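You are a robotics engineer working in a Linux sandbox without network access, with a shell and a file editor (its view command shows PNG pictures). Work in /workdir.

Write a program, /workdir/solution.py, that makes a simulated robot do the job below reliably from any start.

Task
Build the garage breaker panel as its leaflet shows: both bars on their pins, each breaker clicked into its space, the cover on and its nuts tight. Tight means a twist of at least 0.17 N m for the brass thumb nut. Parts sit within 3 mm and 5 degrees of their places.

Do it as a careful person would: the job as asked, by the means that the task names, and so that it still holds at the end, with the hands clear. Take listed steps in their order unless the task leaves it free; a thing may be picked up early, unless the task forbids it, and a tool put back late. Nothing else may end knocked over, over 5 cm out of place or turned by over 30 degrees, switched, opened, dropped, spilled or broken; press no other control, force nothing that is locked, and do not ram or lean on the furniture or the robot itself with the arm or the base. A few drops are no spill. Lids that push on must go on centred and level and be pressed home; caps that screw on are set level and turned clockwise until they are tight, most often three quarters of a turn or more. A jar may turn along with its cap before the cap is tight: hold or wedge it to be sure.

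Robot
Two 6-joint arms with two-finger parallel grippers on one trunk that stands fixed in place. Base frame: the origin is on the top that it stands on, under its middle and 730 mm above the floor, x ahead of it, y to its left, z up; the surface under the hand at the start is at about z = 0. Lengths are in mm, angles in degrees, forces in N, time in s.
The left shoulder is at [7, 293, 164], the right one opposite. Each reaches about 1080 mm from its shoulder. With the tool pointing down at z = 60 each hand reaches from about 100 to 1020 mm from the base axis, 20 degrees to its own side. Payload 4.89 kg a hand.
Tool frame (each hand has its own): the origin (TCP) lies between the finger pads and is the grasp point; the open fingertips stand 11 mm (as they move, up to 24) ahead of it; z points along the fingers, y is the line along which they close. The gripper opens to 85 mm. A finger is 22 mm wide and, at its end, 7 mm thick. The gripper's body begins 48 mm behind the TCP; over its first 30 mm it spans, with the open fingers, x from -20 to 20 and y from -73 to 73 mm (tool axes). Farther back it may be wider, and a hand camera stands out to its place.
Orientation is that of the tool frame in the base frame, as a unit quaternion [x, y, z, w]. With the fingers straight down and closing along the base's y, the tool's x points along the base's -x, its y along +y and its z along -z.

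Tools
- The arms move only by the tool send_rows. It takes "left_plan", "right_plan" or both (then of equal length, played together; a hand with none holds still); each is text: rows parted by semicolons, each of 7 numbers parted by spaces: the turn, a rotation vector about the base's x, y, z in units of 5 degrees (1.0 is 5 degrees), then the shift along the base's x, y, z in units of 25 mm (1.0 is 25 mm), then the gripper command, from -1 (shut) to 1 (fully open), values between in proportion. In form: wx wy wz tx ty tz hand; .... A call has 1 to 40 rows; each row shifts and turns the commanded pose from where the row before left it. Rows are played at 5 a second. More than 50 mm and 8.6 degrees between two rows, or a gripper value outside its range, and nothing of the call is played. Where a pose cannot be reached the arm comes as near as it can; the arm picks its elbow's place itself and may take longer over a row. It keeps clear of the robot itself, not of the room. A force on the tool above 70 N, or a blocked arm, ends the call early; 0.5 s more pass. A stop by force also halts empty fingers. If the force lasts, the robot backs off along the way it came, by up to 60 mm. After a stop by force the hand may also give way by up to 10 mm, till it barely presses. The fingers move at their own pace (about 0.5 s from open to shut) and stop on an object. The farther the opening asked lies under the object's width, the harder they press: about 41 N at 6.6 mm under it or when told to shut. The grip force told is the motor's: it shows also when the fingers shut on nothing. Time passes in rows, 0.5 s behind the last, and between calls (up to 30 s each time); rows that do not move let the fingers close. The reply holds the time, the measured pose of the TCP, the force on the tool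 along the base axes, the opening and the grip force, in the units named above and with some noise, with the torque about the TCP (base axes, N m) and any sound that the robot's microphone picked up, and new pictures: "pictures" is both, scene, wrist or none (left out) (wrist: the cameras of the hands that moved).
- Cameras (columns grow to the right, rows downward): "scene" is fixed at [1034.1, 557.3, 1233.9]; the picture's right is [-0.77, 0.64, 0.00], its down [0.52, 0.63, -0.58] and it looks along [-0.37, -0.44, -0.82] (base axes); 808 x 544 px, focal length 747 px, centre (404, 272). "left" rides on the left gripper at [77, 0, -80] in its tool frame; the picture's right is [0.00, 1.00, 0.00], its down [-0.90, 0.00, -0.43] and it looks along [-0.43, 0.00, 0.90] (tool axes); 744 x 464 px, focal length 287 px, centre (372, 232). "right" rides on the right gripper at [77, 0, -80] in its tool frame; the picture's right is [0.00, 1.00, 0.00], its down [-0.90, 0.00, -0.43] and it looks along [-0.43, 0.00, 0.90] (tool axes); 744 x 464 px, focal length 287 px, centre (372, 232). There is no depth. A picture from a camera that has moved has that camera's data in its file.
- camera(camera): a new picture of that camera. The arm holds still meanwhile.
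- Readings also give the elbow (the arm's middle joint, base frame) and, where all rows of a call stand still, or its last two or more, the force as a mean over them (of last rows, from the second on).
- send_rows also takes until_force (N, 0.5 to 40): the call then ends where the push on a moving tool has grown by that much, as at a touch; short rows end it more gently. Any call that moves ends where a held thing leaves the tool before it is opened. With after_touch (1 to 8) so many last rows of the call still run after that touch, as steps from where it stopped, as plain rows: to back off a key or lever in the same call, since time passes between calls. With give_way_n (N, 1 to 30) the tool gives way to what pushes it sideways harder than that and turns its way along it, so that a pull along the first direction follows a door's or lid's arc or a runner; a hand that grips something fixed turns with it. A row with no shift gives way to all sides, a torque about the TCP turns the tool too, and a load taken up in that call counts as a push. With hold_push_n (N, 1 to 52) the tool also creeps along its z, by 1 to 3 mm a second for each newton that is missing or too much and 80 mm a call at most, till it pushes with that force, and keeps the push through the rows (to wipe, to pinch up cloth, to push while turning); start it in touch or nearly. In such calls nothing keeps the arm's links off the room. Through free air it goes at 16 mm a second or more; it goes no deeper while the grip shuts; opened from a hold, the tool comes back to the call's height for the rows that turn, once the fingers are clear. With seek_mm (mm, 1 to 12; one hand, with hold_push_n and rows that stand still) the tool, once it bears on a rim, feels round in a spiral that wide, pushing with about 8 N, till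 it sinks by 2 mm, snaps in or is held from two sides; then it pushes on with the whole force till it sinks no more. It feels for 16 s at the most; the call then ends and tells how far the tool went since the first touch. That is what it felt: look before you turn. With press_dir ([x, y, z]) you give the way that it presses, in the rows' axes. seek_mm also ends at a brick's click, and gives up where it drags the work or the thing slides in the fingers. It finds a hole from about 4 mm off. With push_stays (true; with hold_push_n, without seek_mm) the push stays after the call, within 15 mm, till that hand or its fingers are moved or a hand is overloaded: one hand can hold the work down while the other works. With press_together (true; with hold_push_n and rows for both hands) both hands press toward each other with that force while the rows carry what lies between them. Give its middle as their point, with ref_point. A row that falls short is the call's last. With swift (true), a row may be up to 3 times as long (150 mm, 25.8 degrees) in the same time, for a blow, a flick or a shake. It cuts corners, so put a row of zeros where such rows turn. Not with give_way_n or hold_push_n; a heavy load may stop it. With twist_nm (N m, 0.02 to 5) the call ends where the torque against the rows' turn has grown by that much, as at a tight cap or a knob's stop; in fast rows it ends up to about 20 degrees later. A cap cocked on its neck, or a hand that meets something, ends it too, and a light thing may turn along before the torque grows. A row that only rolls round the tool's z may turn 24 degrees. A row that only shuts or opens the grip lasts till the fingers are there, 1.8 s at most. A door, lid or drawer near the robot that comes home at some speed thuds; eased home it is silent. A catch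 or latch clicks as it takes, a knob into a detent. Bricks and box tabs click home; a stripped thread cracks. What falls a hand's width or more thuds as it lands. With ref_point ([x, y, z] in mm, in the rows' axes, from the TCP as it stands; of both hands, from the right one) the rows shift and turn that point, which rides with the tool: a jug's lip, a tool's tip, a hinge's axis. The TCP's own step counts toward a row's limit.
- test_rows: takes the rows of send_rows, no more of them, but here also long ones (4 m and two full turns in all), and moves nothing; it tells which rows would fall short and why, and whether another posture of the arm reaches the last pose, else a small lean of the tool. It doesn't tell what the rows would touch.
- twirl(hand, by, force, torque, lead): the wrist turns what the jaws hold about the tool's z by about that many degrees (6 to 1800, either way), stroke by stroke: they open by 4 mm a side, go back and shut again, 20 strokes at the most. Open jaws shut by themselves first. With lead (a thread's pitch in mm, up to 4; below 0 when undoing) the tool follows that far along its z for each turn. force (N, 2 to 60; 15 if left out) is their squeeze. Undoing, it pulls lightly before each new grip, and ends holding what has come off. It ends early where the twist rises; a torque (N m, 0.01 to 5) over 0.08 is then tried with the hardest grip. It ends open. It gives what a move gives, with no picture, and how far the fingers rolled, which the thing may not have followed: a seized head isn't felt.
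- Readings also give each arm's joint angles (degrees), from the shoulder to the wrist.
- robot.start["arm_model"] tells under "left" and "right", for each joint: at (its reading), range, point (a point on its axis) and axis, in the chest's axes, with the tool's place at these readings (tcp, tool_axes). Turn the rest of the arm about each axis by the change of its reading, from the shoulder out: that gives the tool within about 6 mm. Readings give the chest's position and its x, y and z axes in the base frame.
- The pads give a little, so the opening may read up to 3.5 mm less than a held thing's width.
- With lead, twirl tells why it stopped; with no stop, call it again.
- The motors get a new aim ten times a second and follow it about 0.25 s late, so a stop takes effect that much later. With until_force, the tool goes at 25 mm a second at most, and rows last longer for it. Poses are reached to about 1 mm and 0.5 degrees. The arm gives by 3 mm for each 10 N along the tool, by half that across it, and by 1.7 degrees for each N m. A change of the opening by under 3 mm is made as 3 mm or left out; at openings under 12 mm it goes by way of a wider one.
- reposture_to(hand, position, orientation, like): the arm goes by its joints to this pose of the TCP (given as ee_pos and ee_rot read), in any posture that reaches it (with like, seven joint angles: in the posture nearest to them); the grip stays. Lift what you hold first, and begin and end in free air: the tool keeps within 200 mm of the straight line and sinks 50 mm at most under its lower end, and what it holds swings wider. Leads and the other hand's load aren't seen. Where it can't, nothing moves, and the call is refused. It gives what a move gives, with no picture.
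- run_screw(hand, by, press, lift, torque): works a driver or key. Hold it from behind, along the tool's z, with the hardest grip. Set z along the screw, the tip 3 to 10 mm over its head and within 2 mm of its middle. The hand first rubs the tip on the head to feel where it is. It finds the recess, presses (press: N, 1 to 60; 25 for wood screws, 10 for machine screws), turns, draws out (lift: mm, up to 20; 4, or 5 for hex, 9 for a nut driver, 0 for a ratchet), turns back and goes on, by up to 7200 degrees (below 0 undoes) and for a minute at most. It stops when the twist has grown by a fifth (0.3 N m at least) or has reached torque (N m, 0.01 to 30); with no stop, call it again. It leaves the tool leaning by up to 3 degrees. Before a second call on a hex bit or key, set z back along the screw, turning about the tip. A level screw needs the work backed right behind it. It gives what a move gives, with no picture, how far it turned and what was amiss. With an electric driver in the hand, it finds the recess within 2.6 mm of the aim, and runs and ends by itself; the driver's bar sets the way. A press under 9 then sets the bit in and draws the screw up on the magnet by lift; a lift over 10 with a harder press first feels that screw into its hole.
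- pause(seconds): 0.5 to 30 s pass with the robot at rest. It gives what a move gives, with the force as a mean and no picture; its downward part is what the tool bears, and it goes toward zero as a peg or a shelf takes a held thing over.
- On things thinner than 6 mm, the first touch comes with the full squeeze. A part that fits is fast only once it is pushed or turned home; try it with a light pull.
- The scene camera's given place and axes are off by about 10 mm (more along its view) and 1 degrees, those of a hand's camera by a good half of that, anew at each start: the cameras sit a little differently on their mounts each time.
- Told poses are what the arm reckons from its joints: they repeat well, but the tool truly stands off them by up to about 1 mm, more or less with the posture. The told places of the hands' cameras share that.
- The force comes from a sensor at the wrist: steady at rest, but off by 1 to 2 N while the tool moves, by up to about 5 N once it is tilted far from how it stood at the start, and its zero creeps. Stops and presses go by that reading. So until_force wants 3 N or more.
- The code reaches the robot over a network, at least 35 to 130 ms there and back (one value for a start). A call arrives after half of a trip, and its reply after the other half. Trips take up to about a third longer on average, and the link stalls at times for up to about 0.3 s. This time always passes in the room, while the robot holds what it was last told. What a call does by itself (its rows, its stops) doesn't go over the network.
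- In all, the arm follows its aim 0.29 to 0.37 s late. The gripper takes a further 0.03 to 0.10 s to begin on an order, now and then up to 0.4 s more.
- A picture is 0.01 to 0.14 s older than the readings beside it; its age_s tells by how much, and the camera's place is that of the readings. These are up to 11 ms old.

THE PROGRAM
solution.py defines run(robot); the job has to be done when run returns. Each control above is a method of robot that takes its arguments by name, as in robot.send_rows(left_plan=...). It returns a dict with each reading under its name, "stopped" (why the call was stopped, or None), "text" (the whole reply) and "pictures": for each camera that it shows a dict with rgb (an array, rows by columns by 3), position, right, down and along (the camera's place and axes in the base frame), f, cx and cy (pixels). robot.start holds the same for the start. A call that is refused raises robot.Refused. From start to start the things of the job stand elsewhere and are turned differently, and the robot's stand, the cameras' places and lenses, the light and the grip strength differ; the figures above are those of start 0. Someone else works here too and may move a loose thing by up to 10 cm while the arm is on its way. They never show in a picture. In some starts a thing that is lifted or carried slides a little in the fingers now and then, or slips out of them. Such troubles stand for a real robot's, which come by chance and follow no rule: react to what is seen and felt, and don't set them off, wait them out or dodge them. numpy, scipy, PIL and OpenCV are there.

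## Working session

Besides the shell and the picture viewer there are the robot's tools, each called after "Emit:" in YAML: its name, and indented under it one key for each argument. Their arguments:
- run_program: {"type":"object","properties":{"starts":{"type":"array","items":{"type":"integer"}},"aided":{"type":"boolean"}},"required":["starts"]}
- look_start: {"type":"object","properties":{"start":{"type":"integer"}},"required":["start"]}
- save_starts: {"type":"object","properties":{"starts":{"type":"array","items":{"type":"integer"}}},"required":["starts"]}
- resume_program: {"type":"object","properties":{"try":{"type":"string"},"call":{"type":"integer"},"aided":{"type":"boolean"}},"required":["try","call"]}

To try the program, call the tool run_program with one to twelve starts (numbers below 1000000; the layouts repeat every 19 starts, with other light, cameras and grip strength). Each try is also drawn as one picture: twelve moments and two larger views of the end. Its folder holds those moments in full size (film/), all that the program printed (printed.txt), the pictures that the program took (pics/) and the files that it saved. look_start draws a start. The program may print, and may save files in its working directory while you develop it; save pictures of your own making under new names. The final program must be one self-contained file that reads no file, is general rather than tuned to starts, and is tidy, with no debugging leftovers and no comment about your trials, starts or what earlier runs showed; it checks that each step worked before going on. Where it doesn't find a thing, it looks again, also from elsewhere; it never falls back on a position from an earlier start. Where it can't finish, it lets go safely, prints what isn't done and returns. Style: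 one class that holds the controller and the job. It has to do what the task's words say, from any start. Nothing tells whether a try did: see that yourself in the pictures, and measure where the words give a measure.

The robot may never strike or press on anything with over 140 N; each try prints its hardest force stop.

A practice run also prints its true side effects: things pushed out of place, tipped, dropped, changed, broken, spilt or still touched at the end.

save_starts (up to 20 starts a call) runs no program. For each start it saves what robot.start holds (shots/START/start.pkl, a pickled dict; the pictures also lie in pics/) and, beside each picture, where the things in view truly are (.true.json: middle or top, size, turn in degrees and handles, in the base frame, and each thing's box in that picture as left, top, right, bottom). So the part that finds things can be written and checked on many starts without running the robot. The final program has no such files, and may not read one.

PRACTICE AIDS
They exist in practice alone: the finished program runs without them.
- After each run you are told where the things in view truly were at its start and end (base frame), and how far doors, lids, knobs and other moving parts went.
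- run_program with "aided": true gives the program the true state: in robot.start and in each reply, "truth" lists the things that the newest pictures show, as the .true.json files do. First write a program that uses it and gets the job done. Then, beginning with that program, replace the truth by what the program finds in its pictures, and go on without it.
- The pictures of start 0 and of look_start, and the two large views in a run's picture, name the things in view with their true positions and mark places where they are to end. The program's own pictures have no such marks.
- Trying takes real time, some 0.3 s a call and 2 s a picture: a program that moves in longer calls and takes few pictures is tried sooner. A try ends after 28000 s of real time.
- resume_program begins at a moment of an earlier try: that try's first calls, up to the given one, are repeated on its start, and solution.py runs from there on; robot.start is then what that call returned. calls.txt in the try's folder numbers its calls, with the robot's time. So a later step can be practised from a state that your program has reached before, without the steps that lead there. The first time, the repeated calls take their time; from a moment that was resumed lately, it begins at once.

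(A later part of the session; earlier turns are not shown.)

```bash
            views += self.survey(spread)
            self.mounts = calibrate(views)
            for view in views:
                mount_view(view, self.mounts[view.hand])
            board, quality = find_board(views)
            leaflet, leaflet_quality = find_leaflet(views, board)
            if min(quality, leaflet_quality / 2) > 0.15:
                break
        else:
            raise RuntimeError("the board and the leaflet were not found")
        beyond = [box(s * near, s * 1200, -900, 900, 0, top) for s in (-1, 1) for near, top in ((540, 155), (600, 275))]
        self.board = board
        self.room = np.concatenate([solid("leaflet", leaflet), placed(board, np.array(beyond))])
        self.ground = np.concatenate([TABLE, solid("board", board)])
        self.take_stock(views)
        for part in self.loose:
            if part.kind in (*BARS, "cover") and part.place[2, 3] > BOARD + 4:
                length, breadth = (35, 16) if part.kind in BARS else (110, 70)
                blocks = box(-length, length, -breadth, breadth, BOARD - part.place[2, 3], 0)
                self.ground = np.concatenate([self.ground, placed(part.place, blocks[None])])

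    def review(self, views, parts):
        """Refits those of the parts that the views show, and forgets any that is no longer there."""
        for part in parts:
            others, near = self.scenery(part), showing(views, part.place[:3, 3])
            if sum(len(visible_edges(SHAPES[part.kind], part.place, view, others)[0]) for view in near) >= 30:
                freedom = 0.15 if len(near) == 1 else 5
                place, rating = rated(part.kind, part.place, near, others, sigma=(8, 8, freedom, freedom, freedom, 8))
                if rating < LEAST_RATING:
                    self.forget(part)
                else:
                    part.place = settled(part.kind, place, self.ground)

    def take_stock(self, views):
        """Finds the panel, checks the known parts, and searches for those that are missing."""
        panel, quality = find_panel(self.assembly, views)
        if quality < 0.2:
            raise RuntimeError("the panel was not found")
        self.panel = panel
        self.review(views, self.loose)
        self.bare_wood = paint_map(views, "wood", BOARD / 2, 5.0)
        area = placed(self.board, box(-530, 530, -400, 400, -5, 200)[None])
        wanted = [kind for kind, _ in STEPS[len(self.fitted):]]
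        for kind in sorted(set(wanted), key=["cover", *POLES, *BARS, "nut"].index):
            missing = wanted.count(kind) - sum(part.kind == kind for part in self.loose)
            if missing > 0:
                things = self.things()
                found = find_parts(kind, missing, views, self.scenery(),
                                   lambda points: inside(points, area) & ~inside(points, things, 3))
                self.loose += [SimpleNamespace(kind=kind, place=place)
                               for place, rating in found[:missing] if rating > LEAST_RATING]
        self.review(views, self.loose)

    def gauge(self, hand, view):
        """Measures how the held part sits in the fingers; it may have slid or swung between the pads."""
        part, tool = self.held[hand], self.tool(hand)
        slides = [shift(x, 0, z) for x, z in ((0, 0), (0, 6), (0, 12), (6, 0), (-6, 0))] + [turn(Y, 14), turn(Y, -14)]
        place, rating = best(rated(part.kind, tool @ slide @ part.grip, [view], NO_BOXES, reaches=(10, 8, 5, 4, 3, 2),
                                   sigma=(5, 0.3, 5, 0.1, 3, 0.1), axes=tool[:3, :3]) for slide in slides)
        if rating < LEAST_RATING:
            raise RuntimeError(f"the {part.kind} part is not seen in the {hand} hand")
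        part.grip = inverse(tool) @ place

    def sight(self, hand, view, seat):
        """Where a seat in the panel lies as this view shows it, so that the arm's own error drops out."""
        part = self.held[hand]
        others = np.concatenate([self.parts_boxes(), solid(part.kind, self.tool(hand) @ part.grip) if part else NO_BOXES])
        panel, quality = fit(self.assembly, self.panel, [view], others, (6, 5, 4, 3, 2, 2), (3, 3, 0.1, 0.03, 0.03, 2))
        if quality < 0.15 or distance(panel, self.panel)[0] > 6:
            raise RuntimeError("the panel is not where it was")
        if abs(seat[2, 3] - NUT_SEAT) < 0.1 and part:
            stud, quality = fit(SHAPES["stud"], panel @ seat, [view], others, (4, 3, 2, 2), (1, 1) + (0.01,) * 4)
            if quality > 0.3:
                return stud
        return panel @ seat

    # ------------------------------------------------------------ planning

    def picks(self, place, grasps, things, hands=HANDS, enough=16):
        """Costs, hands and grasps with which a part at this pose can be taken or left, the easiest first."""
        near, found = things[[gap(placed(place, box(-1, 1, -1, 1, -1, 1)[None]), b[None], 400) < 330 for b in things]], []
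        tilts = np.degrees(np.arccos(np.clip([-place[2, :3] @ g.tool[:3, 2] for g in grasps], -1, 1)))
        for k in sorted(np.nonzero(tilts <= STEEPEST)[0], key=lambda k: grasps[k].cost + tilts[k] / 25):
            tool = place @ grasps[k].tool
            for extra, opening in ((0, grasps[k].opening), (1, grasps[k].width + 6)):
                boxes = placed(tool, sweep(grasps[k].width, opening, STANDOFF))
                room = gap(boxes, near, 8) if gap(boxes, self.ground, 2) > 1.4 else 0
                if room > 1.4:
                    grasp = SimpleNamespace(**{**vars(grasps[k]), "opening": opening})
                    for hand in hands:
                        joints = [self.reach(hand, t, near_room) for t in (tool, tool @ shift(z=-STANDOFF), shift(z=HOVER) @ tool)
                                  for near_room in [np.concatenate([near, self.room])]]
                        if all(j is not None for j in joints):
                            strain = abs(joints[0][[0, 1, 5]]) @ (0.01, 0.01, 0.002)
                            found.append((grasp.cost + tilts[k] / 25 + extra + (8 - room) / 3 + strain, hand, grasp))
                    break
            if len(found) >= enough:
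                break
        return sorted(found, key=lambda f: f[0])

    def pinned(self, part, *without):
        """Whether another part lies in the way of lifting this one."""
        others = self.parts_boxes(part, *without)
        return any(gap(solid(part.kind, shift(z=rise) @ part.place), others, 1) < -2.5 for rise in (8, 20, 40))

    def seating(self, hand, kind, seat, grasp):
        """The cost and the turn of a seat at which a hand can leave a part that it holds so; None if there is none."""
        things, options = self.things(), []
        boxes = sweep(grasp.width, grasp.width + RELEASE.get(kind, 10), STANDOFF)
        for like in like_turns(kind):
            tool = self.panel @ seat @ like @ grasp.tool
            joints, above = (self.reach(hand, t, things) for t in (tool, shift(z=HOVER) @ tool))
            if joints is not None and above is not None and gap(placed(tool, boxes), things, 1) > -0.8:
                options.append((abs(joints[[0, 1, 5]]) @ (0.01, 0.01, 0.02 if kind == "nut" else 0.002), seat @ like))
        return min(options, key=lambda o: o[0], default=None)

    def meeting(self, giver, grasp, final):
        """A pose in the air at which one hand can pass a part to the other, or None."""
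        taker, things = OTHER[giver], self.things()
        first, second = grasp.tool[:3, 2], final.tool[:3, 2]
        local = frame((0, 0, 35), first + second, first - second)
        away = np.sign(self.board[0, 3] - self.panel[0, 3] + 1e-3)
        for rise, roll, yaw, ahead, aside in itertools.product((170, 230), (0, 25, -25, 50, -50), (0, 25, -25),
                                                               (170 * away, 110 * away, 0), (0, -70, 70)):
            middle = shift(self.panel[0, 3] + ahead, aside, rise) @ turn(Z, yaw) @ turn(Y, roll)
            place = middle @ frame((0, 0, 0), -Z, self.arms[giver][1] * Y) @ inverse(local)
            bodies = []
            for hand, g in ((giver, grasp), (taker, final)):
                tool = place @ g.tool
                joints, behind = (self.reach(hand, t, things) for t in (tool, tool @ shift(z=-STANDOFF)))
                boxes = placed(tool, sweep(g.width, g.opening, STANDOFF))
                if joints is None or behind is None or gap(boxes, things) < 30:
                    break
                bodies.append((arm_forward(*self.arms[hand], joints)[1], boxes))
            else:
                if min(gap(bodies[0][0], np.concatenate(bodies[1])), gap(bodies[1][0], bodies[0][1])) > 40:
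                    return place
        return None

    def free_spots(self, kind, origin, things):
        """Level places on bare wood with room round them for a part, near and roomy ones first."""
        radius, spots = np.linalg.norm(corners(SHAPES[kind].boxes)[..., :2], axis=-1).max() + 12, []
        for point in lattice(-480, 480, -300, 300, 0, 0, counts=(33, 21, 1)):
            beyond = (abs(point[:2]) - SHAPES["board"].boxes[0, 3:5]).max()
            if -radius + 10 < beyond < radius + 5:
                continue
            spot = shift(*moved(self.board, point)[:2], BOARD if beyond < 0 else 0)
            row, column = ((spot[:2, 3] - BENCH_LOW) / 5).astype(int)
            wood = self.bare_wood[max(0, row - 9):row + 10, max(0, column - 9):column + 10]
            column_box = placed(spot, box(-radius, radius, -radius, radius, 1, 70)[None])
            room = min(gap(column_box, things, 40), gap(column_box, self.ground[2:], 40) + 15)
            if room > 8 and wood.size == 19 * 19 and (beyond < 0 or wood.mean() > 0.7):
                spots.append((distance(spot, origin)[0] / 250 - room / 15 + (beyond > 0), spot))
        return [spot for _, spot in sorted(spots, key=lambda s: s[0])]

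    def goes_on(self, kind, place, things):
        """Whether a part at this pose can be taken on its way into the panel."""
        grasps = final_grasps(kind) if quarter_turns(place) == 0 else passing_grasps(kind)
        return bool(self.picks(place, grasps, things, enough=1))

    def free_place(self, hand, kind, grasp, rest, origin, things, must_go_on):
        """A pose on a free spot at which a hand can leave a part that it holds so; None if there is none."""
        for spot in self.free_spots(kind, origin, things)[:40]:
            for yaw in YAWS[::3]:
                place = spot @ yaw @ rest
                if self.picks(place, [grasp], things, [hand]) and (not must_go_on or self.goes_on(kind, place, things)):
                    return place
        return None

    def straight_in(self, part, seat, *without):
        if quarter_turns(part.place) == 0:
            for cost, hand, grasp in self.picks(part.place, final_grasps(part.kind), self.things(part, *without)):
                seating = self.seating(hand, part.kind, seat, grasp)
                if seating:
                    return plan_of(cost + seating[0], part, hand, grasp)
        return None

    def handed_over(self, part, seat, *without):
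        for cost, hand, grasp in self.picks(part.place, passing_grasps(part.kind), self.things(part, *without)):
            for final in final_grasps(part.kind):
                if can_pass(grasp, final) and self.seating(OTHER[hand], part.kind, seat, final):
                    meeting = self.meeting(hand, grasp, final)
                    if meeting is not None:
                        return plan_of(cost, part, hand, grasp, final=final, meeting=meeting)
        return None

    def moved_aside(self, part, *without):
        """A plan to take a part and leave it on a free spot, more upright if that can be done."""
        things, options, now = self.things(part, *without), [], quarter_turns(part.place)
        for rest in rests(part.kind):
            if quarter_turns(rest) <= now:
                grasps = [g for g in all_grasps(part.kind) + final_grasps(part.kind) if can_stand(g, rest)]
                turns = 0 if part.kind in POLES and quarter_turns(rest) < 2 else quarter_turns(rest)
                options += [(cost + 5 * turns + 2 * (1 + (rest @ grasp.tool)[2, 2]), hand, grasp, rest)
                            for cost, hand, grasp in self.picks(part.place, grasps, things, enough=4)]
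        for cost, hand, grasp, rest in sorted(options, key=lambda o: o[0])[:8]:
            must_go_on = quarter_turns(rest) == 0 or part.kind in POLES
            spot = self.free_place(hand, part.kind, grasp, rest, part.place, self.things(), must_go_on)
            if spot is not None:
                return plan_of(cost, part, hand, grasp, spot=spot)
        return None

    def cleared(self, part):
        """A plan to move a neighbour out of a part's way, best one whose going frees it."""
        def apart(other):
            return gap(solid(part.kind, part.place), solid(other.kind, other.place), 100)

        def frees(other):
            things = self.things(part, other)
            return not self.pinned(part, other) and self.goes_on(part.kind, part.place, things)

        near = [p for p in self.loose if p is not part and p.kind != "cover" and apart(p) < 100 and not self.pinned(p)]
        plans = (self.moved_aside(other) for other in sorted(near, key=lambda p: apart(p) - 100 * frees(p)))
        return next(filter(None, plans), None)

    def plan(self, kind, seat):
        """The next thing to do toward filling a seat."""
        parts = [p for p in self.loose if p.kind == kind]
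        there = [p for p in parts if self.sits_in(p, seat)]
        free = there or [p for p in parts if not self.pinned(p)]
        for way, candidates in ((lambda p: self.straight_in(p, seat), free), (lambda p: self.handed_over(p, seat), free),
                                (self.moved_aside, free), (self.cleared, parts)):
            plans = list(filter(None, map(way, candidates)))
            if plans:
                return min(plans, key=lambda plan: plan.cost)
        raise RuntimeError(f"no {kind} part can be taken" if parts else f"no {kind} part is in sight")

    def sits_in(self, part, seat):
        """Whether a part is already in a seat, if not yet clicked or screwed home."""
        way, angle = misfit(part.kind, part.place, self.panel @ seat)
        return way < (9 if part.kind == "nut" else 3) and angle < 6

    # ------------------------------------------------------------ handling

    def take(self, hand, part, place, grasp):
        """Comes in from the stand-off and grips a part that is at this pose."""
        goal = place @ grasp.tool
        self.steady(hand, goal @ shift(z=(inverse(goal) @ self.tool(hand))[2, 3]))
        if self.move(hand, goal, step=10.0, until_force=7) and distance(self.tool(hand), goal)[0] > 2:
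            raise RuntimeError(f"the fingers met something on the way to the {part.kind} part")
        self.grip(hand, 0)
        if not self.holds(hand, grasp.width):
            self.grip(hand, grasp.opening)
            raise RuntimeError(f"the fingers did not close on the {part.kind} part")
        grip = inverse(self.tool(hand)) @ place
        self.held[OTHER[hand]], self.held[hand] = None, part
        part.width, part.grip = grasp.width, pose(grip[:3, 3] - inverse(grasp.tool)[:3, 3] * 0 , grip[:3, :3])

    def pick(self, plan):
        """Looks at the part from close by and grips it. Gives False if what it sees calls for a new plan."""
        part, hand, grasp, before = plan.part, plan.hand, plan.grasp, plan.part.place
        self.park(OTHER[hand])
        self.travel(hand, before @ grasp.tool @ shift(z=-STANDOFF), grasp.opening)
        view, count = self.look(hand), len(self.loose)
        self.review([view], [p for p in self.loose if distance(p.place, before)[0] < 150])
        if len(self.loose) < count:
            raise RuntimeError("a part is not where it was")
        if part.kind in POLES:
            part.place = right_way_round(part.kind, part.place, [view], self.scenery(part), 0.3)
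        fingers = placed(part.place @ grasp.tool, sweep(grasp.width, grasp.opening, STANDOFF))
        if (np.array(distance(part.place, before)) > (10, 20)).any() or gap(fingers, self.scenery(part)) < 0.3:
            return False
        self.take(hand, part, part.place, grasp)
        self.forget(part)
        return True

    def lift(self, hand):
        part, start = self.held[hand], self.tool(hand)
        if self.move(hand, shift(z=15) @ start, step=5.0, still=0, until_force=18):
            raise RuntimeError(f"the {part.kind} part is held fast")
        rise = max(20, HOVER + BOARD - lowest(part.kind, start @ part.grip))
        self.move(hand, shift(z=rise) @ start, step=20.0)

    def release(self, hand, extra):
        part, self.held[hand] = self.held[hand], None
        part.place = self.tool(hand) @ part.grip
        self.grip(hand, part.width + extra)
        return part

    def hand_over(self, giver, final, meeting):
        taker, part = OTHER[giver], self.held[giver]
        self.travel(giver, meeting @ part.grip_inverse if False else meeting @ inverse(part.grip))
        self.gauge(giver, self.look(giver))
        if not can_pass(grasp_of(inverse(part.grip), part.width), final):
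            raise RuntimeError(f"the {part.kind} part has slid too far to be passed on")
        self.steady(giver, meeting @ inverse(part.grip))
        place = self.tool(giver) @ part.grip
        self.travel(taker, place @ final.tool @ shift(z=-60), final.opening)
        place, rating = rated(part.kind, place, [self.look(taker)], NO_BOXES, sigma=(0.4,) * 3 + (0.3,) * 3)
        if rating < LEAST_RATING:
            raise RuntimeError(f"the {taker} hand does not see the {part.kind} part")
        width = part.width
        self.take(taker, part, place, final)
        self.grip(giver, width + 11)
        self.back_off(giver)
        self.park(giver)

    def set_down(self, hand, place):
        part = self.held[hand]
        self.travel(hand, shift(z=HOVER - 10) @ place @ inverse(part.grip))
        try:
            self.gauge(hand, self.look(hand))
        except RuntimeError as trouble:
            print(trouble)
        goal = place @ inverse(part.grip)
        self.move(hand, shift(z=HOVER - 20) @ goal)
        if not self.move(hand, shift(z=6) @ goal, step=10.0, still=0, until_force=6):
            self.move(hand, shift(z=-4) @ goal, step=1.0, until_force=4)
        self.loose.append(self.release(hand, 11))
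        self.back_off(hand)

    def lower(self, hand, seat):
        """Brings the held part over its seat and lets it down into it. Gives the seat's pose as seen."""
        part = self.held[hand]
        seating = self.seating(hand, part.kind, seat, grasp_of(inverse(part.grip), part.width))
        if not seating:
            raise RuntimeError(f"the {part.kind} part cannot be set in as it is held")
        seat, hover = seating[1], HOVER - seat[2, 3]
        self.travel(hand, self.panel @ shift(z=hover) @ seat @ inverse(part.grip))
        view = self.look(hand)
        self.gauge(hand, view)
        place = self.sight(hand, view, seat)
        if not self.seating(hand, part.kind, seat, grasp_of(inverse(part.grip), part.width)):
            raise RuntimeError(f"the {part.kind} part has slid too far to be set in")
        entry, slack = ENTRY.get(part.kind, (14, 4))
        aside = 1.3 if part.kind in POLES else 0

        def tool_at(x, y, z):
            return place @ shift(x, y, z) @ inverse(part.grip)

        self.steady(hand, tool_at(aside, 0, hover - 5))
        if self.move(hand, tool_at(aside, 0, entry), step=10.0, until_force=9):
            raise RuntimeError(f"the {part.kind} part met something over its seat")
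        for x, y in NUDGES:
            self.steady(hand, tool_at(x + aside / 3, y, entry))
            self.move(hand, tool_at(x + aside / 3, y, -4), step=2.0, until_force=12 if part.kind in POLES else 6)
            if (inverse(place) @ self.tool(hand) @ part.grip)[2, 3] < slack:
                return place
            self.move(hand, tool_at(x + aside / 3, y, entry), step=10.0)
        raise RuntimeError(f"the {part.kind} part does not go into its seat")

    def click(self, hand):
        """Presses the held breaker down till it snaps. Tells whether it did."""
        for options in ({"until_force": 40}, {"until_force": 40}):
            if not self.snapped:
                self.move(hand, shift(z=-28) @ self.tool(hand), step=2.0, **options)
        return self.snapped

    def tighten(self, hand, place):
        """Screws down the nut that sits on its stud between the open fingers."""
        def upright(height):
            return frame(place[:3, 3] + (height + fingertip(24.5)) * Z, -Z, heading)

        heading, height = self.tool(hand)[:3, 1], THREAD + 4
        for _ in range(6):
            self.steady(hand, upright(height))
            stop = self.note(self.robot.twirl(hand=hand, by=840, force=25, torque=TWIST, lead=1))
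            if stop:
                if "torque asked" not in stop:
                    raise RuntimeError(f"the nut was not tightened: {stop}")
                return
            height = max(3.5, self.tool(hand)[2, 3] - fingertip(24.5) - place[2, 3])
        raise RuntimeError("the nut does not get tight")

    def confirm(self, hand, part, seat):
        """Looks whether a part sits in its seat, and if so counts it to the panel."""
        self.back_off(hand)
        view = self.look(hand)
        place = self.sight(hand, view, seat)
        found, rating = rated(part.kind, place, [view], self.parts_boxes(), reaches=(6, 5, 4, 3, 2),
                              sigma=(2, 2, 2, 0.5, 0.5, 1))
        way, angle = misfit(part.kind, found, place)
        if rating < LEAST_RATING or way > 2.5 or angle > 4:
            raise RuntimeError(f"the {part.kind} part is not seen in its seat")
        self.fitted.append((SHAPES[part.kind], seat))
        self.assembly = joined([(SHAPES["panel"], np.eye(4))] + self.fitted)

    def advance(self, kind, seat):
        """Plans and makes one move toward filling a seat. Tells whether it is filled."""
        plan = self.plan(kind, seat)
        part, hand = plan.part, plan.hand
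        if not self.pick(plan):
            return False
        place, was_in = self.panel @ seat, self.sits_in(part, seat)
        self.snapped = False
        if not was_in:
            self.lift(hand)
            if plan.spot is not None:
                self.set_down(hand, plan.spot)
                return False
            if plan.final:
                self.hand_over(hand, plan.final, plan.meeting)
                hand = OTHER[hand]
            self.snapped = False
            place = self.lower(hand, seat)
        if kind in POLES and not self.click(hand) and not was_in:
            raise RuntimeError(f"the {kind} breaker did not click")
        self.release(hand, RELEASE.get(kind, 10))
        if kind == "nut":
            self.tighten(hand, place)
        self.confirm(hand, part, seat)
        return True

    # ------------------------------------------------------------ the whole job

    def put_away(self, hand):
        """Leaves the held part on a free spot."""
        part = self.held[hand]
        if lowest(part.kind, self.tool(hand) @ part.grip) < HOVER:
            self.lift(hand)
        grasp = grasp_of(inverse(part.grip), part.width)
        places = (self.free_place(hand, part.kind, grasp, rest, self.tool(hand), self.things(), False)
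                  for rest in rests(part.kind) if can_stand(grasp, rest))
        self.set_down(hand, next((place for place in places if place is not None), part.place))

    def let_go(self):
        """Empties both hands as gently as can be, and parks them."""
        for hand in sorted(HANDS, key=lambda h: bool(self.held[h])):
            if self.held[hand]:
                try:
                    self.put_away(hand)
                except self.troubles as trouble:
                    print(trouble)
            if self.held[hand]:
                self.move(hand, shift(z=-self.tool(hand)[2, 3]) @ self.tool(hand), step=5.0, until_force=6)
                self.release(hand, 8)
            obstacles = np.concatenate([self.scenery(), self.arm_boxes(OTHER[hand])])
            if gap(placed(self.tool(hand), self.hand_boxes(hand)), obstacles) < 30:
                self.back_off(hand)
            self.park(hand)

    def install(self, kind, seat):
        setbacks = 0
        for _ in range(20):
            try:
                if setbacks and not self.fresh:
                    self.let_go()
                    self.take_stock(self.survey(min(1, (setbacks - 1) / 2)))
                    self.fresh = True
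                if self.advance(kind, seat):
                    return
            except self.troubles as trouble:
                setbacks, self.fresh = setbacks + 1, False
                print(f"Setback: {trouble}.")
                if setbacks > 7:
                    break
        raise RuntimeError(f"the {kind} part could not be built in")

    def build(self):
        try:
            self.get_bearings()
            for kind, seat in STEPS:
                self.install(kind, seat)
            print("The panel is built.")
        except self.troubles as trouble:
            print(f"Stopped: {trouble}. Not done:", ", ".join(kind for kind, _ in STEPS[len(self.fitted):]))
        try:
            self.let_go()
        except self.troubles as trouble:
            print(f"The hands are not parked: {trouble}.")


def run(robot):
    PanelJob(robot).build()
E
python - <<'E'
import re
s=open('/workdir/src/60_job.py').read()
s=s.replace("meeting @ part.grip_inverse if False else meeting @ inverse(part.grip)","meeting @ inverse(part.grip)")
s=s.replace('''        grip = inverse(self.tool(hand)) @ place
        self.held[OTHER[hand]], self.held[hand] = None, part
        part.width, part.grip = grasp.width, pose(grip[:3, 3] - inverse(grasp.tool)[:3, 3] * 0 , grip[:3, :3])
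''','''        off = (inverse(self.tool(hand)) @ goal)[:3, 3]
        self.held[OTHER[hand]], self.held[hand] = None, part
        part.width, part.grip = grasp.width, shift(off[0], 0, off[2]) @ inverse(grasp.tool)
''')
s=s.replace('''        near, found = things[[gap(placed(place, box(-1, 1, -1, 1, -1, 1)[None]), b[None], 400) < 330 for b in things]], []
''','''        found = []
''').replace("gap(boxes, near, 8)","gap(boxes, things, 8)").replace('''[self.reach(hand, t, near_room) for t in (tool, tool @ shift(z=-STANDOFF), shift(z=HOVER) @ tool)
                                  for near_room in [np.concatenate([near, self.room])]]''','''[self.reach(hand, t, things)
                                  for t in (tool, tool @ shift(z=-STANDOFF), shift(z=HOVER) @ tool)]''')
s=s.replace('''NUDGES =''','''THREAD = 6.0
# How much wider than a part the fingers open in the panel; from what height it is felt into its seat, and to what.
RELEASE = {"silver": 4.5, "copper": 4.5, "cover": 9}
ENTRY = {"silver": (15, 3), "copper": (15, 3), "cover": (21, 3), "nut": (19, THREAD + 3)}
NUDGES =''')
s=s.replace('''class PanelJob:''','''def plan_of(cost, part, hand, grasp, final=None, meeting=None, spot=None):
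    """A part is taken by a hand, and then set in, passed to the other hand at a meeting, or left on a spot."""
    return SimpleNamespace(cost=cost, part=part, hand=hand, grasp=grasp, final=final, meeting=meeting, spot=spot)


class PanelJob:''')
s=s.replace('''        setbacks = 0
        for _ in range(20):
            try:
                if setbacks and not self.fresh:
                    self.let_go()
                    self.take_stock(self.survey(min(1, (setbacks - 1) / 2)))
                    self.fresh = True
''','''        setbacks, upset = 0, False
        for _ in range(20):
            try:
                if upset:
                    self.let_go()
                    self.take_stock(self.survey(min(1, (setbacks - 1) / 2)))
                    upset = False
''').replace("setbacks, self.fresh = setbacks + 1, False","setbacks, upset = setbacks + 1, True")
open('/workdir/src/60_job.py','w').write(s)
s=open('/workdir/src/20_view.py').read()
s=s.replace("def take_view(picture, hand, robot_boxes):","def take_view(picture, hand, robot_boxes, mount=np.eye(4)):").replace("    mount_view(view, np.eye(4))\n","    mount_view(view, mount)\n")
open('/workdir/src/20_view.py','w').write(s)
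s=open('/workdir/src/45_find.py').read()
s=s.replace("def right_way_round(colour, place, views, others=NO_BOXES):","def right_way_round(colour, place, views, others, lead=0.0):").replace("    lead = 0.0\n    for view in views:\n        spots","    for view in views:\n        spots")
open('/workdir/src/45_find.py','w').write(s)
E
cat > /tmp/p.py <<'E'
from dv import *
import sys
class R:
    class Refused(Exception): pass
def job(s):
    r=R(); r.start=pickle.load(open(f'shots/{s}/start.pkl','rb')); return PanelJob(r)
for s in range(int(sys.argv[1]),19,2):
    V=views(s); V=[v for k,v in enumerate(V) if k not in (3,9)]; tr=data.truth(s); t0=time.time()
    J=job(s); J.survey=lambda sp:V; J.move=J.park=lambda *a,**k:None; J.view_of=lambda *a:V[0]
    import dv; M=pickle.load(open(f'v/cal{s}.pkl','rb')); dv.calibrate=lambda v:M
    log=[]; fp=dv.__dict__.setdefault('fp0',dv.find_parts)
    def spy(kind,n,*a):
        F=fp(kind,n,*a); log.append(kind[:3]+' '+' '.join(('|' if k==n else '')+'%.2f'%q for k,(T,q) in enumerate(F[:n+1]) if k>=n-1)); return F
    dv.find_parts=spy
    J.get_bearings()
    E=[]
    for t in tr:
        P=[p for p in J.loose if p.kind!='cover' and t['name'].startswith(NAMES[p.kind])]
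        if P: E.append(min(np.linalg.norm(t['centre']-centre(p.kind,p.place)) for p in P))
    print(s,round(time.time()-t0),len(J.loose),'maxerr %.1f'%max(E),'; '.join(log),flush=True)
    pickle.dump({k:getattr(J,k) for k in ('board','panel','bare_wood','ground','room','loose')},open(f'v/job{s}.pkl','wb'))
E
./par.sh /tmp/p.py
```

```text
Still running in the background as job /tmp/bash_jobs.1000/1f9eb3977c35 (pid 3545).
```

```bash
cd /workdir; cat /tmp/bash_jobs.1000/1f9eb3977c35/stdout | tail -60; cat /tmp/o0 /tmp/o1 | tail -60; wc -l src/*.py
```

```text
0 67 17 maxerr 1.5 cov 0.66 |0.66; whi 0.55 |0.11; gre 0.48 |0.01; blu 0.40 |0.00; red 0.43; yel 0.43; sil 0.41 |0.19; cop 0.34 |0.21; nut 0.47 |0.05
1 68 16 maxerr 101.4 cov 0.62 |0.62; whi 0.51 |0.00; gre 0.48 |0.00; blu 0.07 |0.01; red 0.13 |0.00; yel 0.37 |0.00; sil 0.40 |0.19; cop 0.26 |0.17; nut 0.34 |0.06
2 69 15 maxerr 223.1 cov 0.60 |0.60; whi 0.54 |0.01; gre 0.39; blu 0.34 |0.00; red 0.08; yel 0.31 |0.00; sil 0.36 |0.30; cop 0.21 |0.14; nut 0.11 |0.07
3 68 17 maxerr 353.5 cov 0.67 |0.67; whi 0.50 |0.03; gre 0.51 |0.00; blu 0.55; red 0.46; yel 0.44 |0.00; sil 0.43 |0.17; cop 0.17 |0.15; nut 0.49 |0.12
4 70 17 maxerr 1.8 cov 0.65 |0.65; whi 0.39 |0.03; gre 0.49 |0.00; blu 0.40 |0.02; red 0.48; yel 0.43; sil 0.35 |0.25; cop 0.35 |0.22; nut 0.49 |0.08
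5 75 16 maxerr 3.4 cov 0.67 |0.67; whi 0.41 |0.00; gre 0.41; blu 0.37 |0.04; red 0.37; yel 0.39; sil 0.41 |0.17; cop 0.09 |0.03; nut 0.33 |0.07
6 65 17 maxerr 1.7 cov 0.69 |0.69; whi 0.63 |0.06; gre 0.54; blu 0.49 |0.00; red 0.48 |0.00; yel 0.40 |0.00; sil 0.43 |0.19; cop 0.34 |0.18; nut 0.42 |0.08
7 69 17 maxerr 2.5 cov 0.59 |0.59; whi 0.48 |0.06; gre 0.47; blu 0.40 |0.00; red 0.39 |0.01; yel 0.36; sil 0.37 |0.17; cop 0.37 |0.20; nut 0.18 |0.00
8 70 17 maxerr 1.5 cov 0.61 |0.61; whi 0.33 |0.06; gre 0.45; blu 0.49; red 0.36 |0.02; yel 0.35 |0.00; sil 0.42 |0.29; cop 0.34 |0.16; nut 0.32 |0.03
9 69 17 maxerr 2.1 cov 0.62 |0.62; whi 0.14 |0.00; gre 0.41; blu 0.20; red 0.25; yel 0.30 |0.00; sil 0.30 |0.23; cop 0.22 |0.07; nut 0.52 |0.05
10 73 17 maxerr 4.9 cov 0.54 |0.54; whi 0.19 |0.00; gre 0.42; blu 0.38; red 0.14 |0.01; yel 0.40 |0.00; sil 0.32 |0.18; cop 0.16 |0.03; nut 0.47 |0.14
11 67 17 maxerr 4.6 cov 0.68 |0.68; whi 0.55 |0.00; gre 0.57; blu 0.54 |0.03; red 0.53 |0.05; yel 0.55 |0.00; sil 0.46 |0.36; cop 0.44 |0.15; nut 0.52 |0.08
12 60 17 maxerr 2.0 cov 0.67 |0.67; whi 0.62 |0.04; gre 0.52; blu 0.51 |0.02; red 0.51 |0.00; yel 0.53; sil 0.43 |0.22; cop 0.34 |0.21; nut 0.18 |0.05
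13 63 17 maxerr 1.6 cov 0.54 |0.54; whi 0.59 |0.02; gre 0.56; blu 0.48; red 0.46 |0.00; yel 0.42 |0.00; sil 0.38 |0.25; cop 0.36 |0.14; nut 0.41 |0.13
14 59 17 maxerr 1.3 cov 0.69 |0.69; whi 0.58 |0.03; gre 0.51; blu 0.56; red 0.42; yel 0.46; sil 0.43 |0.17; cop 0.35 |0.15; nut 0.55 |0.12
15 58 17 maxerr 2.1 cov 0.67 |0.67; whi 0.44 |0.01; gre 0.41 |0.00; blu 0.44; red 0.34 |0.00; yel 0.30 |0.00; sil 0.39 |0.28; cop 0.33 |0.19; nut 0.40 |0.06
16 58 17 maxerr 1.6 cov 0.63 |0.63; whi 0.60 |0.06; gre 0.46; blu 0.41 |0.02; red 0.31 |0.00; yel 0.47; sil 0.52 |0.21; cop 0.37 |0.02; nut 0.47 |0.09
17 62 17 maxerr 2.1 cov 0.68 |0.68; whi 0.50 |0.03; gre 0.48; blu 0.48 |0.00; red 0.44 |0.00; yel 0.43; sil 0.33 |0.19; cop 0.37 |0.25; nut 0.48 |0.06
18 61 17 maxerr 339.5 cov 0.57 |0.57; whi 0.45 |0.02; gre 0.45; blu 0.46 |0.03; red 0.29; yel 0.42 |0.00; sil 0.36 |0.34; cop 0.31 |0.15; nut 0.40 |0.08
0 67 17 maxerr 1.5 cov 0.66 |0.66; whi 0.55 |0.11; gre 0.48 |0.01; blu 0.40 |0.00; red 0.43; yel 0.43; sil 0.41 |0.19; cop 0.34 |0.21; nut 0.47 |0.05
2 69 15 maxerr 223.1 cov 0.60 |0.60; whi 0.54 |0.01; gre 0.39; blu 0.34 |0.00; red 0.08; yel 0.31 |0.00; sil 0.36 |0.30; cop 0.21 |0.14; nut 0.11 |0.07
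4 70 17 maxerr 1.8 cov 0.65 |0.65; whi 0.39 |0.03; gre 0.49 |0.00; blu 0.40 |0.02; red 0.48; yel 0.43; sil 0.35 |0.25; cop 0.35 |0.22; nut 0.49 |0.08
6 65 17 maxerr 1.7 cov 0.69 |0.69; whi 0.63 |0.06; gre 0.54; blu 0.49 |0.00; red 0.48 |0.00; yel 0.40 |0.00; sil 0.43 |0.19; cop 0.34 |0.18; nut 0.42 |0.08
8 70 17 maxerr 1.5 cov 0.61 |0.61; whi 0.33 |0.06; gre 0.45; blu 0.49; red 0.36 |0.02; yel 0.35 |0.00; sil 0.42 |0.29; cop 0.34 |0.16; nut 0.32 |0.03
10 73 17 maxerr 4.9 cov 0.54 |0.54; whi 0.19 |0.00; gre 0.42; blu 0.38; red 0.14 |0.01; yel 0.40 |0.00; sil 0.32 |0.18; cop 0.16 |0.03; nut 0.47 |0.14
12 60 17 maxerr 2.0 cov 0.67 |0.67; whi 0.62 |0.04; gre 0.52; blu 0.51 |0.02; red 0.51 |0.00; yel 0.53; sil 0.43 |0.22; cop 0.34 |0.21; nut 0.18 |0.05
14 59 17 maxerr 1.3 cov 0.69 |0.69; whi 0.58 |0.03; gre 0.51; blu 0.56; red 0.42; yel 0.46; sil 0.43 |0.17; cop 0.35 |0.15; nut 0.55 |0.12
16 58 17 maxerr 1.6 cov 0.63 |0.63; whi 0.60 |0.06; gre 0.46; blu 0.41 |0.02; red 0.31 |0.00; yel 0.47; sil 0.52 |0.21; cop 0.37 |0.02; nut 0.47 |0.09
18 61 17 maxerr 339.5 cov 0.57 |0.57; whi 0.45 |0.02; gre 0.45; blu 0.46 |0.03; red 0.29; yel 0.42 |0.00; sil 0.36 |0.34; cop 0.31 |0.15; nut 0.40 |0.08
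1 68 16 maxerr 101.4 cov 0.62 |0.62; whi 0.51 |0.00; gre 0.48 |0.00; blu 0.07 |0.01; red 0.13 |0.00; yel 0.37 |0.00; sil 0.40 |0.19; cop 0.26 |0.17; nut 0.34 |0.06
3 68 17 maxerr 353.5 cov 0.67 |0.67; whi 0.50 |0.03; gre 0.51 |0.00; blu 0.55; red 0.46; yel 0.44 |0.00; sil 0.43 |0.17; cop 0.17 |0.15; nut 0.49 |0.12
5 75 16 maxerr 3.4 cov 0.67 |0.67; whi 0.41 |0.00; gre 0.41; blu 0.37 |0.04; red 0.37; yel 0.39; sil 0.41 |0.17; cop 0.09 |0.03; nut 0.33 |0.07
7 69 17 maxerr 2.5 cov 0.59 |0.59; whi 0.48 |0.06; gre 0.47; blu 0.40 |0.00; red 0.39 |0.01; yel 0.36; sil 0.37 |0.17; cop 0.37 |0.20; nut 0.18 |0.00
9 69 17 maxerr 2.1 cov 0.62 |0.62; whi 0.14 |0.00; gre 0.41; blu 0.20; red 0.25; yel 0.30 |0.00; sil 0.30 |0.23; cop 0.22 |0.07; nut 0.52 |0.05
11 67 17 maxerr 4.6 cov 0.68 |0.68; whi 0.55 |0.00; gre 0.57; blu 0.54 |0.03; red 0.53 |0.05; yel 0.55 |0.00; sil 0.46 |0.36; cop 0.44 |0.15; nut 0.52 |0.08
13 63 17 maxerr 1.6 cov 0.54 |0.54; whi 0.59 |0.02; gre 0.56; blu 0.48; red 0.46 |0.00; yel 0.42 |0.00; sil 0.38 |0.25; cop 0.36 |0.14; nut 0.41 |0.13
15 58 17 maxerr 2.1 cov 0.67 |0.67; whi 0.44 |0.01; gre 0.41 |0.00; blu 0.44; red 0.34 |0.00; yel 0.30 |0.00; sil 0.39 |0.28; cop 0.33 |0.19; nut 0.40 |0.06
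17 62 17 maxerr 2.1 cov 0.68 |0.68; whi 0.50 |0.03; gre 0.48; blu 0.48 |0.00; red 0.44 |0.00; yel 0.43; sil 0.33 |0.19; cop 0.37 |0.25; nut 0.48 |0.06
  205 src/10_geom.py
  140 src/20_view.py
  161 src/30_models.py
   74 src/40_fit.py
  251 src/45_find.py
  144 src/50_grasps.py
  678 src/60_job.py
 1653 total
```

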